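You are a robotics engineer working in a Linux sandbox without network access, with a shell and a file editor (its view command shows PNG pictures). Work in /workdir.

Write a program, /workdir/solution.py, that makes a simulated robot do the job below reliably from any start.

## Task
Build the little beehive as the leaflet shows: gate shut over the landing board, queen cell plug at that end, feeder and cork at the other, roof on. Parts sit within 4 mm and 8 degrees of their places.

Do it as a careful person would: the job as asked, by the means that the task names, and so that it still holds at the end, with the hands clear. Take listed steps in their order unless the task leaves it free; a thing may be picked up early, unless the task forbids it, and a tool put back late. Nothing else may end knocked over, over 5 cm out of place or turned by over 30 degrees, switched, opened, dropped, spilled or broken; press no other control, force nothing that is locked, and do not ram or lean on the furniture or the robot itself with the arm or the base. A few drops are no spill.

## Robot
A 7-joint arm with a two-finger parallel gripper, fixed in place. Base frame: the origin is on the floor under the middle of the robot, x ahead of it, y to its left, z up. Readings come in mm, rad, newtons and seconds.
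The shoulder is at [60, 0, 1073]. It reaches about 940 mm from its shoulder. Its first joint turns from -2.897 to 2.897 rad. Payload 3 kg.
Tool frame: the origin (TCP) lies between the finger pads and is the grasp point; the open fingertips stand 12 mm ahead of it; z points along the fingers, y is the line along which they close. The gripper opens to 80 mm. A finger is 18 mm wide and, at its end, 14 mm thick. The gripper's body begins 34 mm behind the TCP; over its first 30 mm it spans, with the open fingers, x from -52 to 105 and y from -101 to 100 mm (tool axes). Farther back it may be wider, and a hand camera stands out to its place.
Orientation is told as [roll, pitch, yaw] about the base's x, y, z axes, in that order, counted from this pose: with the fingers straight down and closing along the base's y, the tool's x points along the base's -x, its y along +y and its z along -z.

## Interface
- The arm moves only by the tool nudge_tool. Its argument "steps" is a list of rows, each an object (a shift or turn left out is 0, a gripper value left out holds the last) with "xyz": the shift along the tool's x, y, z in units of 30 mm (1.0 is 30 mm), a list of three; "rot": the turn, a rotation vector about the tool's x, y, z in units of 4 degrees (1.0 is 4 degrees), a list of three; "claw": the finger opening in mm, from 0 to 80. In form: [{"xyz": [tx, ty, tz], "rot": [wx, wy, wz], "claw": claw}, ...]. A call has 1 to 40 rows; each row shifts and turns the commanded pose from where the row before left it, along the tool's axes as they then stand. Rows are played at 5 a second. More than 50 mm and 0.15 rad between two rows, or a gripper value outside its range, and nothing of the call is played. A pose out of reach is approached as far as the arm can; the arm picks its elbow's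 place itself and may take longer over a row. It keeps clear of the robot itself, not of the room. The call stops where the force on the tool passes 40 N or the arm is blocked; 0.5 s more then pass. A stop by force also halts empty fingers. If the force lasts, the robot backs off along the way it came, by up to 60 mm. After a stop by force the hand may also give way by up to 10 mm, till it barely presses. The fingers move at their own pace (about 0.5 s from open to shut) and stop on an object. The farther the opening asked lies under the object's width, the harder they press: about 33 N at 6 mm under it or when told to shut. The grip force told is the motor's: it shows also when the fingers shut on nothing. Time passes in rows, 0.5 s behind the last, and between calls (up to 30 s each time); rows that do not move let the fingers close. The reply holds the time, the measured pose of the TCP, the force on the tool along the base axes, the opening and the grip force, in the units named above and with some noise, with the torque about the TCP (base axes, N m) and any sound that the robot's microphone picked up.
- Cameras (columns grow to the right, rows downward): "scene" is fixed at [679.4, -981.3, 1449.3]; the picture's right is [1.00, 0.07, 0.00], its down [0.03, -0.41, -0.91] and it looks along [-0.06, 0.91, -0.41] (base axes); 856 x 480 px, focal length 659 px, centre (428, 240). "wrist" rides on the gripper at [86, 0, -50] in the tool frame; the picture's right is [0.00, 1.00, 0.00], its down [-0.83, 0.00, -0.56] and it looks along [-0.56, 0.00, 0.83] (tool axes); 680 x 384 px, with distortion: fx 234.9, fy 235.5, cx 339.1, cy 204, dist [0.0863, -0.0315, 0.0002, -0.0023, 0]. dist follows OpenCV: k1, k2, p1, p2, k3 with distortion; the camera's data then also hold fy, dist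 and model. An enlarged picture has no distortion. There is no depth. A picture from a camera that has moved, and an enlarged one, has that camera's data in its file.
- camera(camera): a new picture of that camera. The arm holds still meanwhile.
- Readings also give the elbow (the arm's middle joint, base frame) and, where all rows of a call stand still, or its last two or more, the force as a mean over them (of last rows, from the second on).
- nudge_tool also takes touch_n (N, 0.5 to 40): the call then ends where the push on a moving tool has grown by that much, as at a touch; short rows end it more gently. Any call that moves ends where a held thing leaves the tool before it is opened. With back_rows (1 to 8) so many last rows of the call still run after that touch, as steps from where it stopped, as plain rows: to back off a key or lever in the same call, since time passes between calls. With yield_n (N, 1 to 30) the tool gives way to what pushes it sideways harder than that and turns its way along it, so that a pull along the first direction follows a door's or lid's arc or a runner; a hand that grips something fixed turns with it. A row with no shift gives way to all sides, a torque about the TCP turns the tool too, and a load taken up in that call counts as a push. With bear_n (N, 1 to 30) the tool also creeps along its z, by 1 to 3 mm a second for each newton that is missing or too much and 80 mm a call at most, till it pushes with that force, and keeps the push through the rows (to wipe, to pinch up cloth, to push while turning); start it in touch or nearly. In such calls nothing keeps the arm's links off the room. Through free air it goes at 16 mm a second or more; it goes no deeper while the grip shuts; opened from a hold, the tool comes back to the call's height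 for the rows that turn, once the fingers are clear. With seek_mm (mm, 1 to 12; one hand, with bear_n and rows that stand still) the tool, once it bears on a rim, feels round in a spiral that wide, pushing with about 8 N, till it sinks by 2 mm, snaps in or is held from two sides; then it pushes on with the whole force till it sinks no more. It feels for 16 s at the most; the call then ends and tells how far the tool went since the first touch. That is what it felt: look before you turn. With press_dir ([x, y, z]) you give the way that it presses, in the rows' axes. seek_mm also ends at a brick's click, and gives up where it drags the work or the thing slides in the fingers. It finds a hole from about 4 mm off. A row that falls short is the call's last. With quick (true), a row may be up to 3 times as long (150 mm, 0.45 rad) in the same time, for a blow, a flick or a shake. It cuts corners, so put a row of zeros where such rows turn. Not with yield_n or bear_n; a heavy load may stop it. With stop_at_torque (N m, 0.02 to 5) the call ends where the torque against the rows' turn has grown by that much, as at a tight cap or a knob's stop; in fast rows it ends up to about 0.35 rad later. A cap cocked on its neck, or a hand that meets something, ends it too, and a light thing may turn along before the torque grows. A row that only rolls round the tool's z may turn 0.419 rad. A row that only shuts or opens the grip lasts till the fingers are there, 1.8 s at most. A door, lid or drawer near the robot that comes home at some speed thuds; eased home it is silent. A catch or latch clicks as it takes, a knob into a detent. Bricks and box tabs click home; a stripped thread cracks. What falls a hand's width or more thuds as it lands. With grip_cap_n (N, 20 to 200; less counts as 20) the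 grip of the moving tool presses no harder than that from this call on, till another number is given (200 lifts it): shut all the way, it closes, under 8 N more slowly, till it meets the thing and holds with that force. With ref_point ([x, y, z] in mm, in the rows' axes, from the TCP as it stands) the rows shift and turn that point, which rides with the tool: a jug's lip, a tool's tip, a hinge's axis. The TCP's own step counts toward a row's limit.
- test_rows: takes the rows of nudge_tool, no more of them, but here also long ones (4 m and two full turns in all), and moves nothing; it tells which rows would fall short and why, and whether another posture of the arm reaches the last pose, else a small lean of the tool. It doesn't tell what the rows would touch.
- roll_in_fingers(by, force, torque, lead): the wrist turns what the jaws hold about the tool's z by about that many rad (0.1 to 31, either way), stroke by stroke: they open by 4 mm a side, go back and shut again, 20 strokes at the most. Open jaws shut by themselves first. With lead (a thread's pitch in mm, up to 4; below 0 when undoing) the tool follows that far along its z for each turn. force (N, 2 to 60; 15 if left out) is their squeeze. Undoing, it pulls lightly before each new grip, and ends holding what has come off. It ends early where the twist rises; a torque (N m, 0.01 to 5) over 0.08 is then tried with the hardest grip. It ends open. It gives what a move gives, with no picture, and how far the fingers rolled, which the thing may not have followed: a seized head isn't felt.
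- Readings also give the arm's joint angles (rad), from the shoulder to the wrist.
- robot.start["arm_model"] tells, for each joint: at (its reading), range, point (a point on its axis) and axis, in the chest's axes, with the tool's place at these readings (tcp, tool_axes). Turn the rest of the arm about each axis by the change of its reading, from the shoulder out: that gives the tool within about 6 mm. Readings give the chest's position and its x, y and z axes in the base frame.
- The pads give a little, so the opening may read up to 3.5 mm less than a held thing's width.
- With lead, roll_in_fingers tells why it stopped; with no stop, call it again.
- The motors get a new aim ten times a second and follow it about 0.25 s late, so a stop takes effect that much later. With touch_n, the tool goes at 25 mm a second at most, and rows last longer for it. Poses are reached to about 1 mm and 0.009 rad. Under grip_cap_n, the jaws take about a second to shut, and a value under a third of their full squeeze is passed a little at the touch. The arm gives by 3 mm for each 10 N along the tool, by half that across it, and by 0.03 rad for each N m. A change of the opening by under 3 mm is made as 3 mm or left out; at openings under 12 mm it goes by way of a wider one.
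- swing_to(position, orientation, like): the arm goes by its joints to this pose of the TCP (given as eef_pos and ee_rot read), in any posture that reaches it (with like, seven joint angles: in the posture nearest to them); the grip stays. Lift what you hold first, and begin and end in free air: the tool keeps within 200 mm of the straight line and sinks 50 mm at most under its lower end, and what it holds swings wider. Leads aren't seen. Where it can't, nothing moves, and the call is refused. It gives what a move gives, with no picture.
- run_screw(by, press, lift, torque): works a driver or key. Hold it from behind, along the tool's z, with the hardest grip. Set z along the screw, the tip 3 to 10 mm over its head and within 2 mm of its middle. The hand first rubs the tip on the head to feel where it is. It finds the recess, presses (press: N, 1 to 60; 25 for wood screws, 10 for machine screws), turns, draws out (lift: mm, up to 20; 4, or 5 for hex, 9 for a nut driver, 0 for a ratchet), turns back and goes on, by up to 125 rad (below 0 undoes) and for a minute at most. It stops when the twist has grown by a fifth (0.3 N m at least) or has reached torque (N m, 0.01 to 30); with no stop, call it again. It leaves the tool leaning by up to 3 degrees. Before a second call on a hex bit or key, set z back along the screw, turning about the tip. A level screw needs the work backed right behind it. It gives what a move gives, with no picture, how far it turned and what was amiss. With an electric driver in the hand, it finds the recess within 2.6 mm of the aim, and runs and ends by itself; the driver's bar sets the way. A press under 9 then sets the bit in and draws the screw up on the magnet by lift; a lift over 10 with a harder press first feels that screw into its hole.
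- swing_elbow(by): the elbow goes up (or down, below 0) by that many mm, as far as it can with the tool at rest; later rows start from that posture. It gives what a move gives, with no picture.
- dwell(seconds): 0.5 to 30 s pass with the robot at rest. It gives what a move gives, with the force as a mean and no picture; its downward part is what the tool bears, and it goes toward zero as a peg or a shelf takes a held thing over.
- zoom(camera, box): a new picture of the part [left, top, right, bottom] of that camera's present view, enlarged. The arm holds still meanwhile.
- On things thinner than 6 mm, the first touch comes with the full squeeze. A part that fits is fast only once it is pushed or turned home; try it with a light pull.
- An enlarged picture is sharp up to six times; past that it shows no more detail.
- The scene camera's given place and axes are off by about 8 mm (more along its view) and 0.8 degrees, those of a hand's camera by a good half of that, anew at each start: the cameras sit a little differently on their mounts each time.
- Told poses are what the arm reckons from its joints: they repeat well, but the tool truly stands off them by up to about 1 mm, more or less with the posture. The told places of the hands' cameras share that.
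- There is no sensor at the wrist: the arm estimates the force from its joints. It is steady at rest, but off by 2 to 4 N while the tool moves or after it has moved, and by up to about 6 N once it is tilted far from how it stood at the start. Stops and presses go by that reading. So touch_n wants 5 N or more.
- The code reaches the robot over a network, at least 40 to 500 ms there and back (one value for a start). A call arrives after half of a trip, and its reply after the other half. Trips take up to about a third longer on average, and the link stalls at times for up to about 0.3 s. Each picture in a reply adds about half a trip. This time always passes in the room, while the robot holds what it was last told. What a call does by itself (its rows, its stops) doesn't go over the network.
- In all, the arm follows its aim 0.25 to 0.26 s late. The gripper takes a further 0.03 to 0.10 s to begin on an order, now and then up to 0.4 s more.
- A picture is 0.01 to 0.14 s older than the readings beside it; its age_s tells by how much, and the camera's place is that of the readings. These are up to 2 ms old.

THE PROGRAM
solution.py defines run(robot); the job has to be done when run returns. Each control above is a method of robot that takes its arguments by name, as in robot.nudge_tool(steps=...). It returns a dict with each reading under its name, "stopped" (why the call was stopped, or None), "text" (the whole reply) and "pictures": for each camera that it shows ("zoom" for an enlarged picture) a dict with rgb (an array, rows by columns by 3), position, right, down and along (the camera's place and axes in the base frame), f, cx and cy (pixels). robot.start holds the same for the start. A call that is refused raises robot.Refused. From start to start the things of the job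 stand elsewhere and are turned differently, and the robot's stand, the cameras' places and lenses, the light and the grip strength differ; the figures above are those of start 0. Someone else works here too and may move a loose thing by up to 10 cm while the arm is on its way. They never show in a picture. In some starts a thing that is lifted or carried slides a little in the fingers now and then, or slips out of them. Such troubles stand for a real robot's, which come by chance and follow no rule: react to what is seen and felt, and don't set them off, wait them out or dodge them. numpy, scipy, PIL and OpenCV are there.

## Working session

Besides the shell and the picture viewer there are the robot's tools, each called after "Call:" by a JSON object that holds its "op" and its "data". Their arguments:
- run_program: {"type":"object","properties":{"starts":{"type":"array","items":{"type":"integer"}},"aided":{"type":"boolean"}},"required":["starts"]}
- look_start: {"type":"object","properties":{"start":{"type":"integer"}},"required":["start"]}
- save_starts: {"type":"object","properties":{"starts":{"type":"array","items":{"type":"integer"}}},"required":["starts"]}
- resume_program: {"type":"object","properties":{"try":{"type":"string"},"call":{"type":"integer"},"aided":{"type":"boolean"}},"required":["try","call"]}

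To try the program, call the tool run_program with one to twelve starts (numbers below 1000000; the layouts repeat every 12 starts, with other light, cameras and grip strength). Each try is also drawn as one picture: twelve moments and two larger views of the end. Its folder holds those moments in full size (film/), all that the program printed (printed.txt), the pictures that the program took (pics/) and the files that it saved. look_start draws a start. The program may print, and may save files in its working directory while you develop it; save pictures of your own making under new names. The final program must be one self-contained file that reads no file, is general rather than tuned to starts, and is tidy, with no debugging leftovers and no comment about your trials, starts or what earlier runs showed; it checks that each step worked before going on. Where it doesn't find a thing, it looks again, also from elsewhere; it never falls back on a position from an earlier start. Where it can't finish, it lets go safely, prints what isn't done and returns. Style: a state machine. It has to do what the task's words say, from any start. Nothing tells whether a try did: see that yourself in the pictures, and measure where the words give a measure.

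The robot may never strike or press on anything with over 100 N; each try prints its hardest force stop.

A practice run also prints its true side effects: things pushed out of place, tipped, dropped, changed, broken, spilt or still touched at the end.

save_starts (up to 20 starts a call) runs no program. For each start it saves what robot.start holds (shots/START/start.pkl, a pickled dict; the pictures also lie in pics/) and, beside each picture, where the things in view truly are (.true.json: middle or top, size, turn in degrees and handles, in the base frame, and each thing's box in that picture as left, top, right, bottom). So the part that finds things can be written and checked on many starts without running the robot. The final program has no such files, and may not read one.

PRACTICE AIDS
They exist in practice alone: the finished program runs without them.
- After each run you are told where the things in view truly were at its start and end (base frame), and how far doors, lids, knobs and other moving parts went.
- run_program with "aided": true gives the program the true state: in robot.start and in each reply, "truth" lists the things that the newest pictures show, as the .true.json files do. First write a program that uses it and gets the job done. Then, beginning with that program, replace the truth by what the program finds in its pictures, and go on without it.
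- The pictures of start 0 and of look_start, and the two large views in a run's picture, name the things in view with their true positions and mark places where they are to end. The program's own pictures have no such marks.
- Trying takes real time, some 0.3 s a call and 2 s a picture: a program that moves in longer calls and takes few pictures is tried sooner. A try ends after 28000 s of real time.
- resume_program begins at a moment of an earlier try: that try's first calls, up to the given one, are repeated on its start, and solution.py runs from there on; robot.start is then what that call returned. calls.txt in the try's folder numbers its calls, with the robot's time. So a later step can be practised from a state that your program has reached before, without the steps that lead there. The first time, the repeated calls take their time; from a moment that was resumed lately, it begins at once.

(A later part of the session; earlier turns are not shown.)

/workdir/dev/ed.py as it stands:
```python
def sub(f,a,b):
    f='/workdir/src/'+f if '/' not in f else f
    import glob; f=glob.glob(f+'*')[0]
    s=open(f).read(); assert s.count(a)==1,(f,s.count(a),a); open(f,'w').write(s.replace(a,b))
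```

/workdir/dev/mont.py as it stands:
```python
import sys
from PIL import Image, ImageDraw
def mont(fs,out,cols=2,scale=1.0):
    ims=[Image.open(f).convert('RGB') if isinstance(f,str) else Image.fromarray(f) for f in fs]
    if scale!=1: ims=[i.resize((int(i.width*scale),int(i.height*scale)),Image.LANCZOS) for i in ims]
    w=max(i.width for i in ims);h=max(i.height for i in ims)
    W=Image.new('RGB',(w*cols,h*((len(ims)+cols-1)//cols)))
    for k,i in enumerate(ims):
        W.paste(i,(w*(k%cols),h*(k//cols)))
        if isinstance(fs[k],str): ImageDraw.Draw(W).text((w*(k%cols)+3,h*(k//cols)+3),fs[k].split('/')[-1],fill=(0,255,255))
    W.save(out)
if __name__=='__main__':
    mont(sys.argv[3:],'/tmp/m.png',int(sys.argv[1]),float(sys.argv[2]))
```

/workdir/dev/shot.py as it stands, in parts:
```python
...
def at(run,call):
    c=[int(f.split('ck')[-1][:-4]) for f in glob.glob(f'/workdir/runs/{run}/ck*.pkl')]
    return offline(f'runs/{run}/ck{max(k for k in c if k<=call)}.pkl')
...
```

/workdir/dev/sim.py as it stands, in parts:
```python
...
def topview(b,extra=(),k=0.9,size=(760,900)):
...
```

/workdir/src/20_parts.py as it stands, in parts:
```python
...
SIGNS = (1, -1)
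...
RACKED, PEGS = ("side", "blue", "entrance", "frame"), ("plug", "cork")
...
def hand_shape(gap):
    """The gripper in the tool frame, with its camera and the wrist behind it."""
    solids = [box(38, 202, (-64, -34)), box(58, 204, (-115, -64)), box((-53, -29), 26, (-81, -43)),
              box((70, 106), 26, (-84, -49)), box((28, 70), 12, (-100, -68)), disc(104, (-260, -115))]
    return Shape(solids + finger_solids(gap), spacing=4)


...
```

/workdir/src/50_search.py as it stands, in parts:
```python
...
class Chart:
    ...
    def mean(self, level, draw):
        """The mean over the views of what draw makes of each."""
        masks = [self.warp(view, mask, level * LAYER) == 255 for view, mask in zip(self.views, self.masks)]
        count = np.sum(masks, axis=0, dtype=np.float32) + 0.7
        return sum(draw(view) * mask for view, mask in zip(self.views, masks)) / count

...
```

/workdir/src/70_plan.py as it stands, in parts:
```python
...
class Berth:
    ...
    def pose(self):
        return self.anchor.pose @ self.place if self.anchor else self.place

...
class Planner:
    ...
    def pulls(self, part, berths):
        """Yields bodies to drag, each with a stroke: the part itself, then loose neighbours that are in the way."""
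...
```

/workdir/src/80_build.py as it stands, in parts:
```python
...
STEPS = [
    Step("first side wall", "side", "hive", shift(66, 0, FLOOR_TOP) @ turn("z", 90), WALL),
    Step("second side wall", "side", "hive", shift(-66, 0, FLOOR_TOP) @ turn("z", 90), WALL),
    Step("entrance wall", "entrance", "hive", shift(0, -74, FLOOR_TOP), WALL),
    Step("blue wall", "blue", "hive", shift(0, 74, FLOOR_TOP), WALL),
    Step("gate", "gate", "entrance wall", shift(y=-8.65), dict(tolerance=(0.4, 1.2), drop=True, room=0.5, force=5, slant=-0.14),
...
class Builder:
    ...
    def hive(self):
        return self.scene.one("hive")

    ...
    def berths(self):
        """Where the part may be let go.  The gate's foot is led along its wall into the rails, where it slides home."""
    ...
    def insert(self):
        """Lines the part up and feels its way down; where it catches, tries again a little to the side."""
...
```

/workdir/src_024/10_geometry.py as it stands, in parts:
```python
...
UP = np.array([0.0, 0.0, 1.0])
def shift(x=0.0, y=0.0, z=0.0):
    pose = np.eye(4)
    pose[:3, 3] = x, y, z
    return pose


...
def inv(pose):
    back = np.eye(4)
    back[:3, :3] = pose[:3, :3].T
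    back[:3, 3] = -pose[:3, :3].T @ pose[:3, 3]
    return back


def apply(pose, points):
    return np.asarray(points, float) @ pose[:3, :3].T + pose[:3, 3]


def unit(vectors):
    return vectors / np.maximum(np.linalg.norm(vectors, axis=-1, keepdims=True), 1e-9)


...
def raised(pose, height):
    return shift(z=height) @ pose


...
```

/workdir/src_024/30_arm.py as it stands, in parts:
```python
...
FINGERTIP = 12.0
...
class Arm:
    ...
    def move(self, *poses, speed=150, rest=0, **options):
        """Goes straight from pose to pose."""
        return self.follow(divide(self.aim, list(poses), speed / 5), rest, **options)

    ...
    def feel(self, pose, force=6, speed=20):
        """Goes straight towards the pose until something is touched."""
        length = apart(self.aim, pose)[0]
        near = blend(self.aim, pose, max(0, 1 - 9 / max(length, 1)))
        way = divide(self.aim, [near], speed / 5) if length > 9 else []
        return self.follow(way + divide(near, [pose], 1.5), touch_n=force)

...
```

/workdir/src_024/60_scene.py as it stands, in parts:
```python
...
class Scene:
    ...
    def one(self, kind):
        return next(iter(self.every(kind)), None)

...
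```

```bash
cd /workdir; cat dev/shot.py dev/gdry.py; for d in runs/02[0-4]_start*; do grep -H -B2 -A0 "SETBACK.*\(slipped\|left\|leaves\|gone\)" $d/log.txt | cut -c1-210; done | grep -v "^--" | grep "off\|SETBACK" | sed 's/runs.//; s/.log.txt//' | head -50
```

```text
# dev: recorded pictures by call number:  b=at('023_start60',501); v=view('023_start60',501,b,gap)
exec(open('/workdir/dev/rec.py').read().split("if __name__")[0])
def calls(run): return [l.split() for l in open(f'/workdir/runs/{run}/calls.txt') if l[0].isdigit()]
def picfile(run,call):
    z=[int(c[0]) for c in calls(run) if c[-1]=='zoom' or 'zoom' in c];return zooms('runs/'+run)[z.index(call)]
def at(run,call):
    c=[int(f.split('ck')[-1][:-4]) for f in glob.glob(f'/workdir/runs/{run}/ck*.pkl')]
    return offline(f'runs/{run}/ck{max(k for k in c if k<=call)}.pkl')
def view(run,call,b,gap=80): return View(pic(picfile(run,call)),b.scene.camera,gap)
def shots(run,name): return [int(os.path.basename(f)[1:].split('_')[0]) for f in sorted(glob.glob(f'/workdir/runs/{run}/v*_{name}.jpg'))]
def draw(v,bodies,k=2):
    im=cv2.resize(np.clip(v.image,0,255).astype('u1'),None,fx=k,fy=k,interpolation=cv2.INTER_CUBIC)
    for x in bodies:
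        for u in Outline(x,v,bodies).spots(): cv2.circle(im,(int((u[0]+.5)*k),int((u[1]+.5)*k)),1,(255,0,255) if x.held else (0,255,255),-1)
    return im
# plan the gate in each layout (optionally with random poses):  python3 dev/gdry.py N seeds
exec(open('/workdir/dev/sim.py').read())
def build_to(b,name):
    for st in STEPS:
        if st.name==name: b.step=st;return
        p=next(x for x in b.scene.every(st.kind) if x not in b.built.values());a,pl=b.seat(st);p.pose=a.pose@pl;b.built[st.name]=p;b.hive.riders.append(p)
def chain(b):
    out=[]
    for it in range(7):
        B=b.berths();r=b.planner.route(b.part,B)
        if not r:
            d=next(filter(None,itertools.starmap(b.planner.dragging,b.planner.pulls(b.part,B))),None)
            if not d: return out+['FAIL']
            out.append('drag %s%s'%(d[0].kind,d[2][:2].round()));d[0].pose=shift(*d[2]*(.5 if d[0].kind in PEGS else .85))@d[0].pose;continue
        h,be=r;t=be.pose@h.pose
        out.append('%s h%d(%.0f/%.0f)%s'%('place' if be.anchor else 'stage',HOLDS[b.part.kind].index(h),b.planner.pick_cost(b.part,b.part.pose,h),b.planner.place_cost(b.part,be,h),''))
        b.part.pose=be.pose
        if be.anchor: return out
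    return out+['LOOP']
if __name__=='__main__':
  kind={'gate':'gate','plug':'queen cell plug'}[sys.argv[1]];n=int(sys.argv[2])
  for k in map(int,sys.argv[3:]):
    rnd=np.random.default_rng(k)
    for j in range(n):
        b=offline('dev/L/ck%d.pkl'%(1000+k));sc=b.scene
        if not sc.one('stand'): sc.bodies.append(Body('stand',shift(558,148,740)@turn('z',-48)))
        b.part=sc.one(sys.argv[1]);home=sc.one('stand') if kind=='gate' else sc.one('block')
        while j:
            if j==1 and kind=='gate': b.part.pose=home.pose@turn('z',180*(k%2));break
            b.part.pose=shift(*home.middle[:2]+rnd.uniform(-110,110,2),740)@turn('z',rnd.uniform(0,360))@shift(*-apply(STANCES[b.part.kind],b.part.shape.middle)[:2])@STANCES[b.part.kind]
            if sc.room_for(b.part.shape,b.part.pose,[b.part])>0 and sc.depth_in_kit(b.part.middle)>-45: break
        build_to(b,kind);t0=time.time();print(k,j,*chain(b),'%.0fs'%(time.time()-t0),end=' | ',flush=True)
    print()
020_start58-[116 445s]   off [ 47.51 733.93 885.65  -0.    -0.01  87.65] [-0.8   1.37 -0.06 -0.05  0.18 -0.06] (np.float64(75.24631321328695), np.float64(121.35397405699354))
020_start58:[116 445s] SETBACK the arm did not arrive (stopped in row 3: the held thing left the tool; the commanded pose is now the measured one)
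020_start58:[116 445s] SETBACK the blue wall slipped out of the fingers
020_start59-[265 742s]   off [ 44.52 576.09 972.07  -0.    -0.    84.01] [-274.26  -44.31  -29.17    0.84    0.07   -5.48] (np.float64(220.01987090652568), np.float64(124.98545660531562))
020_start59:[265 742s] SETBACK the arm did not arrive (stopped in row 8: the held thing left the tool; the commanded pose is now the measured one)
020_start59:[265 742s] SETBACK the third frame slipped out of the fingers
023_start60-[42 344s]   off [ 53.63 548.19 873.43  -0.    -0.    81.38] [0.18 0.27 0.53 0.17 0.03 0.08] [260.  52. 128.] [ 0.42  0.35  0.51  2.23 -0.29  0.62 -1.22]
023_start60:[42 344s] SETBACK the arm did not arrive (stopped in row 3: the held thing left the tool; the commanded pose is now the measured one)
023_start60:[42 344s] SETBACK the first side wall slipped out of the fingers
023_start62-[260 731s]   off [ 42.47 582.87 971.38   0.    -0.    82.83] [-370.8   109.05   11.24    0.74    0.2   -10.04] [214.  68. 126.] [ 1.06  0.42  0.35  1.81 -0.19  0.93 -0.87]
023_start62:[260 731s] SETBACK the arm did not arrive (stopped in row 4: the held thing left the tool; the commanded pose is now the measured one)
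023_start62:[260 731s] SETBACK the second frame slipped out of the fingers
023_start62-[322 813s]   off [ 75.76 700.57 859.44  -0.01  -0.    59.42] [ 0.28  0.91  0.14 -0.02  0.05 -0.04] [107.  66. 150.] [ 1.15  0.72  0.21  1.58 -0.19  0.86 -0.93]
023_start62:[322 813s] SETBACK the arm did not arrive (stopped in row 3: the held thing left the tool; the commanded pose is now the measured one)
023_start62:[322 813s] SETBACK the third frame slipped out of the fingers
023_start63-[388 930s]   off [ 13.37 680.24 780.23  -0.    -0.   -13.37] [ 188.11   -1.24 -112.97    0.25   -0.59  -76.37] [121.  57. 106.] [ 0.21  0.15  0.1   2.41 -0.03  0.58 -0.99]
023_start63:[388 930s] SETBACK the arm did not arrive (stopped in row 4: the held thing left the tool; the commanded pose is now the measured one)
023_start63:[388 930s] SETBACK the queen cell plug slipped out of the fingers
024_start72-[222 658s]   off [  35.11  679.36 1007.5     0.14   -0.6    13.56] [ 12.     5.59 -10.95  -0.02  -0.1    0.14] [225.  17. 158.] [ 0.36  0.25  0.29  2.16  0.41  0.15 -0.61]
024_start72:[222 658s] SETBACK the arm did not arrive (stopped in row 29: the held thing left the tool; the commanded pose is now the measured one)
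024_start72:[222 658s] SETBACK the gate slipped out of the fingers
024_start74-[114 476s]   off [ 61.61 638.81 872.8    0.    -0.    73.33] [ 0.66  0.3  -0.2   0.06 -0.31 -0.16] [169.  61. 136.] [ 0.82  0.54  0.27  1.87 -0.19  0.75 -1.16]
024_start74:[114 476s] SETBACK the arm did not arrive (stopped in row 3: the held thing left the tool; the commanded pose is now the measured one)
024_start74:[114 476s] SETBACK the second side wall slipped out of the fingers
024_start75-[45 306s]   off [ 48.38 544.18 873.15  -0.    -0.01  86.6 ] [-0.83  1.51 -0.36  0.24 -0.2   0.16] [265.  51. 122.] [ 0.59  0.3   0.24  2.26 -0.13  0.58 -1.42]
024_start75:[45 306s] SETBACK the arm did not arrive (stopped in row 3: the held thing left the tool; the commanded pose is now the measured one)
024_start75:[45 306s] SETBACK the first side wall slipped out of the fingers
024_start75:[344 802s] SETBACK the first cover slipped out of the fingers
024_start80-[213 648s]   off [ 33.57 712.09 994.83   0.    -0.    12.53] [217.38 353.03  -3.77   0.21   0.68 -88.89] [ 83.  82. 132.] [ 0.93  0.    0.27  2.27 -0.01  0.88 -1.15]
024_start80:[213 648s] SETBACK the arm did not arrive (stopped in row 5: the held thing left the tool; the commanded pose is now the measured one)
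024_start80:[213 648s] SETBACK the first frame slipped out of the fingers
024_start82-[207 570s]   off [ 66.57 562.71 860.3   -0.01   0.    68.45] [ 1.4   0.04  0.21 -0.03 -0.24 -0.2 ] [244.  52. 141.] [ 0.93  0.38  0.23  2.18 -0.15  0.6  -1.09]
024_start82:[207 570s] SETBACK the arm did not arrive (stopped in row 3: the held thing left the tool; the commanded pose is now the measured one)
024_start82:[207 570s] SETBACK the first frame slipped out of the fingers
024_start83-[237 631s]   off [ 44.13 620.1  994.66  -0.    -0.    83.97] [-352.38  139.38  124.64    1.08   -1.02   -6.87] [172.  73. 125.] [ 1.2   0.52  0.19  1.91 -0.15  0.7  -0.88]
024_start83:[237 631s] SETBACK the arm did not arrive (stopped in row 1: the held thing left the tool; the commanded pose is now the measured one)
024_start83:[237 631s] SETBACK the first frame slipped out of the fingersgrep: runs/021_start54/log.txt: No such file or directory
grep: runs/022_start54/log.txt: No such file or directory
```

```bash
cd /workdir; ./lgs 024_start76 "STATE drag queen" 26; ls runs/024_start76/v4[0-6]*; cat > /tmp/t1.py <<'E'
exec(open('/workdir/dev/shot.py').read())
b=at('024_start76',409);sc=b.scene
p=sc.one('plug');print(p.pose.round(2), sc.one('stand').middle, b.hive.pose.round(2))
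b.step=STEPS[11];b.part=p
d=next(filter(None,itertools.starmap(b.planner.dragging,b.planner.pulls(b.part,b.berths()))),None)
print(d[2])
im=topview(b,[(hand_shape(0),d[1],(0,0,255),''),(p.shape,shift(*d[2]*.5)@p.pose,(255,0,0),'')],k=2.2,size=(1100,1500))
cv2.imwrite('/tmp/tv.png',im[150:900,350:1200])
E
python3 /tmp/t1.py
```

```text
[409 906s] STATE drag queen cell plug
[409 930s] drag plug [21.18 553.85 778.31 0.35 0.34 88.85] [31.87 2.92 0. ]
[413 940s] sight plug 0.94 [-1.1 0.13 -1.28 0.35 0.34 0.04]
[421 948s] sight plug 0.25 [20.92 0.04 11.73 -0.36 2.21 -0.13]
[421 949s] SETBACK the plug is not where it was
[421 949s] STATE recover queen cell plug
[432 961s] refind plug 1.06 [576. 189. 750.] [-0. 1. 0.]
[432 961s] refound [575.58 188.57 750.27] [-0.1 1. 0. ]
[437 966s] sight plug 0.89 [-0.06 0.15 -0.06 0.04 -0.25 -0.03]
[437 966s] STATE drag queen cell plug
[437 976s] drag plug [21.25 550.66 778.3 0.35 0.34 88.85] [31.85 3.05 0. ]
[441 983s] sight plug 0.97 [-0.58 0.07 -0.64 0.41 0.2 0.38]
[449 992s] sight plug 1.01 [11.38 -0.15 0.75 -0.4 0.12 -0.31]
[449 992s] dragged [4.53 1.14 -0.08] [-0.4 0.12 -0.31]
[449 992s] STATE drag queen cell plug
[449 1000s] drag plug [21.11 555.62 778.31 0.35 0.34 88.86] [31.84 3.23 0. ]
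[453 1008s] sight plug 0.96 [-0.85 -0.26 -1.2 0.43 -0.03 0.09]
[461 1018s] sight plug 1.03 [12.62 -0.04 1.24 -1.03 0.29 0.58]
[461 1018s] dragged [3.24 1.58 -0.05] [-1.03 0.29 0.58]
[461 1018s] STATE drag queen cell plug
[461 1028s] drag plug [21. 559.68 778.41 0.35 0.34 88.87] [31.82 3.38 0. ]
[465 1035s] sight plug 0.96 [-0.86 0.05 -0.92 0.81 -0.42 -0.48]
[473 1045s] sight plug 0.72 [17.31 -0.04 2.47 -0. 0.58 -0.23]
[473 1045s] dragged [-1.56 2.45 -0.02] [-0. 0.58 -0.23]
[473 1046s] STATE drag queen cell plug
[473 1058s] drag plug [21.18 559.69 778.32 0.35 0.34 88.87] [31.81 3.46 0. ]
runs/024_start76/v404_check0_cover.jpg
runs/024_start76/v404_check1_cover.jpg
runs/024_start76/v409_sight_plug.jpg
runs/024_start76/v413_sight_plug.jpg
runs/024_start76/v421_sight_plug.jpg
runs/024_start76/v437_sight_plug.jpg
runs/024_start76/v441_sight_plug.jpg
runs/024_start76/v449_sight_plug.jpg
runs/024_start76/v453_sight_plug.jpg
runs/024_start76/v461_sight_plug.jpg
runs/024_start76/v465_sight_plug.jpg
[[ -0.99  -0.    -0.1  578.31]
 [ -0.1    0.     0.99 195.64]
 [  0.     1.    -0.   750.51]
 [  0.     0.     0.     1.  ]] [559.53 147.91 751.68] [[  0.74   0.68  -0.   532.52]
 [ -0.68   0.74   0.   318.64]
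 [  0.    -0.     1.   739.96]
 [  0.     0.     0.     1.  ]]
[31.83  3.27  0.  ]
```

```bash
cd /workdir; python3 dev/mont.py 2 0.4 /tmp/tv.png runs/024_start76/v441_sight_plug.jpg runs/024_start76/v449_sight_plug.jpg runs/024_start76/v461_sight_plug.jpg; ls runs/024_start76/film; sed -n '445,452p' runs/024_start76/calls.txt | cut -c1-200
```

```text
00_0s.png
01_37s.png
02_99s.png
03_145s.png
04_203s.png
05_285s.png
06_394s.png
07_545s.png
08_766s.png
09_900s.png
10_1054s.png
11_1195s.png
445 709.5 s nudge_tool
446 710.6 s nudge_tool
447 711.8 s nudge_tool
448 716.3 s nudge_tool
449 716.4 s zoom
450 725.6 s nudge_tool
451 729.5 s nudge_tool
452 731.0 s nudge_tool
```

View /tmp/m.png

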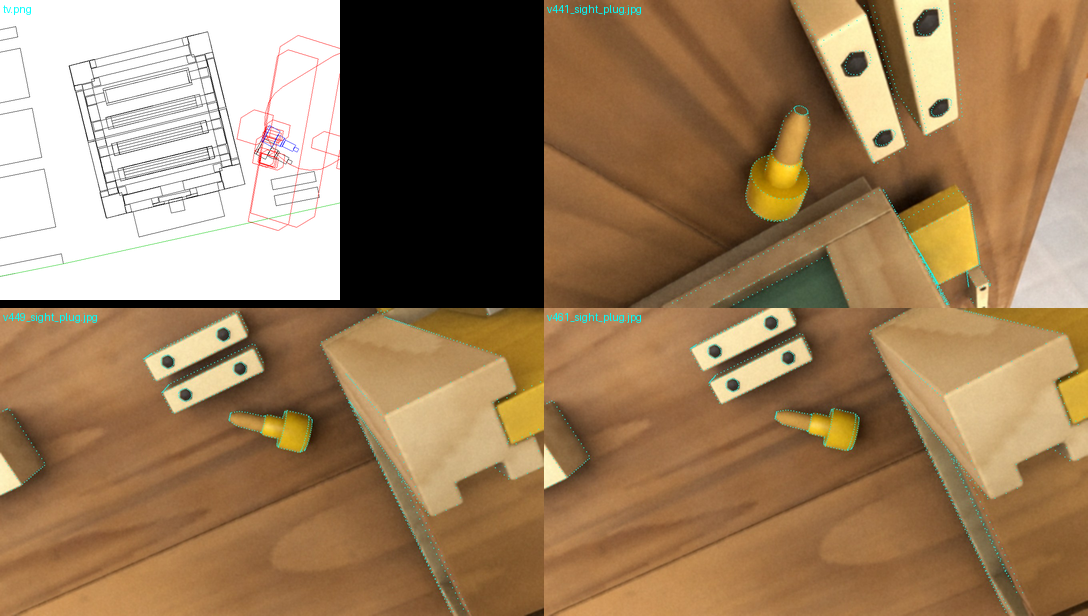

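```bash
cd /workdir; W=260 ./lgs 024_start76 "STATE drag roof" 24; grep -h "stop:" runs/024_start*/log.txt | grep -v "as was asked" | grep -v "held thing" | cut -c1-220 | head -20
```

```text
[661 1338s] STATE drag roof
[661 1340s] drag roof [10.54 810.54 781.75 0. -0.17 0. ] [-37.47 -21.4 0. ]
[664 1345s] sight roof 1.24 [0.41 0.28 0.4 -0.02 0.12 -0.1 ]
[672 1355s] sight roof 1.29 [4.93 -17.91 -1.51 0.16 -0.01 4.22]
[672 1355s] dragged [-18.71 -5.05 -0.04] [0.16 -0.01 4.22]
[672 1355s] STATE drag roof
[672 1358s] drag roof [10.46 788.54 781.46 -0. -0.09 -0. ] [-89.33 9.32 0. ]
[675 1361s] sight roof 1.26 [0.48 0.5 0.08 -0.1 -0.1 -0.03]
[678 1364s] stop: stopped in row 1: the force on the tool passed its limit at 40 N (the readings are from after the stop); the commanded pose is now the measured one [0.9 -2.4 2.7]
[683 1367s] sight roof 0.46 [12.35 15.86 -1.24 -0.2 0.1 11.26]
[683 1367s] SETBACK the roof is not where it was
[683 1367s] STATE recover roof
[694 1380s] refind roof 1.21 [906. 156. 766.] [-0. -0. 1.]
[694 1380s] refound [905.95 156.19 765.65] [-0. -0. 1.]
[694 1380s] STATE drag roof
[694 1382s] drag roof [10.47 788.59 780.19 -0. -0.09 -0. ] [-89.33 9.3 0. ]
[697 1387s] sight roof 1.26 [0.3 0.55 1.12 0.12 -0.04 -0.01]
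[705 1397s] sight roof 1.26 [2.91 5.5 -1.08 -0.13 0.1 -1.53]
[705 1397s] dragged [-82.12 7.26 0.05] [-0.13 0.1 -1.53]
[706 1397s] route hold [0. 0. 43.5 0. 180. 0. ] tool polar [12.1 780.28 784.33 -0. -0. 110.22] berth hive [34.09 570.17 911.3 -0. 0. 103.3 ]
[706 1397s] STATE grasp roof
[709 1401s] sight roof 1.26 [0.98 0.68 -1.31 -0.03 -0.12 -0.02]
[712 1404s] gap 16.1
[717 1413s] line 50 miss [1.71 0.8 ] [-1.39 0.51 -0.53 0.18 0.2 0.18] merit 0.82 grip [0.26 -0.7 0.13 -0.11 0.07 0.06] anchor 0.00 [0. 0. 0.]
[231 721s]   stop: stopped in row 24: the force on the tool passed its limit at 40 N (the readings are from after the stop); the commanded pose is now the measured one [-0.1  2.5  0.2]
[270 800s]   stop: stopped in row 26: the force on the tool passed its limit at 40 N (the readings are from after the stop); the commanded pose is now the measured one [ 2.2 -0.2 -1.5]
[313 876s]   stop: stopped in row 26: the force on the tool passed its limit at 40 N (the readings are from after the stop); the commanded pose is now the measured one [-1.2 -1.1 -0.5]
[678 1364s]   stop: stopped in row 1: the force on the tool passed its limit at 40 N (the readings are from after the stop); the commanded pose is now the measured one [ 0.9 -2.4  2.7]
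```

```bash
cd /workdir; cat > /tmp/e.py <<'E'
import sys; sys.path.insert(0,'/workdir/dev')
from ed import sub
sub('70_', '''        leans = [(lean, 0) for lean in range(0, 50, 5)] + list(itertools.product((15, 28), range(45, 360, 45)))
''','''        leans = [(lean, 0) for lean in range(0, 50, 5)] + list(itertools.product((15, 28), range(15, 360, 15)))
        corners = np.array([(9 * a, 14.4 * b, FINGERTIP) for a in SIGNS for b in SIGNS])
''')
sub('70_', '''                tool = shift(*point - (FINGERTIP * tool[:3, 2] * (1, 1, 0))) @ tool
                tool = raised(tool, point[2] - apply(tool, hand_shape(0).points)[:, 2].min())
''','''                tips = apply(tool, corners)
                tips = tips[tips[:, 2] < tips[:, 2].min() + 0.5]
                if part.kind in PEGS and np.ptp(tips @ unit(stroke)) < 17:
                    continue
                tool = shift(*point - tips.mean(0)) @ tool
''')
sub('80_', '''        down = (inv(arm.aim)[:3, :3] @ -UP).tolist()
''','''        down, touched = (inv(arm.aim)[:3, :3] @ -UP).tolist(), arm.pose
''')
sub('80_', '''        arm.aim = arm.pose
        arm.move(raised(arm.aim, 20))
''','''        arm.aim, stroke = arm.pose, (arm.pose - touched)[:3, 3] * (1, 1, 0)
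        arm.move(raised(arm.aim, 20))
''')
E
python3 /tmp/e.py; python3 /tmp/t1.py | tail -1; sed -n '/^\[675/,/^\[683/p' runs/024_start76/log.txt | cut -c1-250; python3 dev/gdry.py plug 1 0 1 2 3 4 5 6 7 8 9 10 11
```

```text
 [  0.     0.     0.     1.  ]]
[675 1361s]   sight roof 1.26 [ 0.48  0.5   0.08 -0.1  -0.1  -0.03]
[677 1363s]   stop: stopped in row 7: the force on the tool changed by as much as was asked; the commanded pose now lies on the row's line, as far along as the tool got [ 0.9 -2.5  1.7]
[677 1363s]   off [ 10.46 788.54 775.46  -0.    -0.09  -0.  ] [-0.05  0.4  -6.96 -0.    0.24 -0.02] [ 29.  68. 119.] [ 0.18  1.13 -0.    1.05  0.    0.88 -0.  ]
[678 1364s]   stop: stopped in row 1: the force on the tool passed its limit at 40 N (the readings are from after the stop); the commanded pose is now the measured one [ 0.9 -2.4  2.7]
[678 1364s]   off [ 12.53 702.84 782.46  -0.    -0.09  -2.07] [-85.44 -24.93   8.04  -0.     0.24  -0.02] [115.  52. 117.] [ 0.18  1.13 -0.    1.04  0.    0.88 -0.  ]
[683 1367s]   sight roof 0.46 [12.35 15.86 -1.24 -0.2   0.1  11.26]
0 0 stage h48(10/10) place h16(2/7) 5s | 
1 0 stage h49(9/9) place h12(3/5) 4s | 
2 0 stage h48(9/9) place h12(2/5) 5s | 
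3 0 stage h48(12/10) place h14(3/6) 7s | 
4 0 FAIL 9s | 
5 0 stage h19(5/9) place h12(2/5) 4s | 
6 0 stage h18(4/11) place h16(3/6) 5s | 
7 0 drag plug[-11. -20.] stage h49(9/10) place h16(2/6) 8s | 
8 0 stage h19(4/12) place h12(3/7) 4s | 
9 0 stage h19(4/9) place h14(2/6) 4s | 
10 0 stage h48(9/12) place h16(4/6) 6s | 
11 0 stage h48(9/9) place h12(3/5) 5s | Traceback (most recent call last):
  File "/tmp/t1.py", line 6, in <module>
    print(d[2])
          ~^^^
TypeError: 'NoneType' object is not subscriptable
```

```bash
cd /workdir; cat > /tmp/e.py <<'E'
import sys; sys.path.insert(0,'/workdir/dev')
from ed import sub
sub('70_', '''itertools.product((15, 28), range(15, 360, 15)))''','''itertools.product((8, 15, 28), range(30, 360, 30)))''')
sub('70_', '''                tips = tips[tips[:, 2] < tips[:, 2].min() + 0.5]
                if part.kind in PEGS and np.ptp(tips @ unit(stroke)) < 17:
                    continue
                tool = shift(*point - tips.mean(0)) @ tool
''','''                edge = tips[tips[:, 2] < np.sort(tips[:, 2])[1] + 0.1]
                if part.kind in PEGS and np.ptp(edge @ unit(stroke)) < 20:
                    continue
                tool = shift(*point - (*edge.mean(0)[:2], edge[:, 2].min())) @ tool
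''')
sub('80_', '''        arm.feel(raised(tool, -6), 5, 15)
''','''        arm.feel(raised(tool, -10), 6, 15)
''')
E
python3 /tmp/e.py; echo 'print(b.arm.polar(d[1]))' >> /tmp/t1.py; python3 /tmp/t1.py | tail -2;python3 dev/gdry.py plug 1 4 7; ./mk "dict(setbacks=4)"
```

```text
[31.83  3.27  0.  ]
[ 21.9  553.27 778.15   0.43   0.23  88.1 ]
4 0 drag plug[32.  3.] stage h33(8/11) place h16(2/6) 15s | 
7 0 drag plug[-11. -20.] stage h49(9/10) place h16(2/6) 8s | 
2226 solution.py
```

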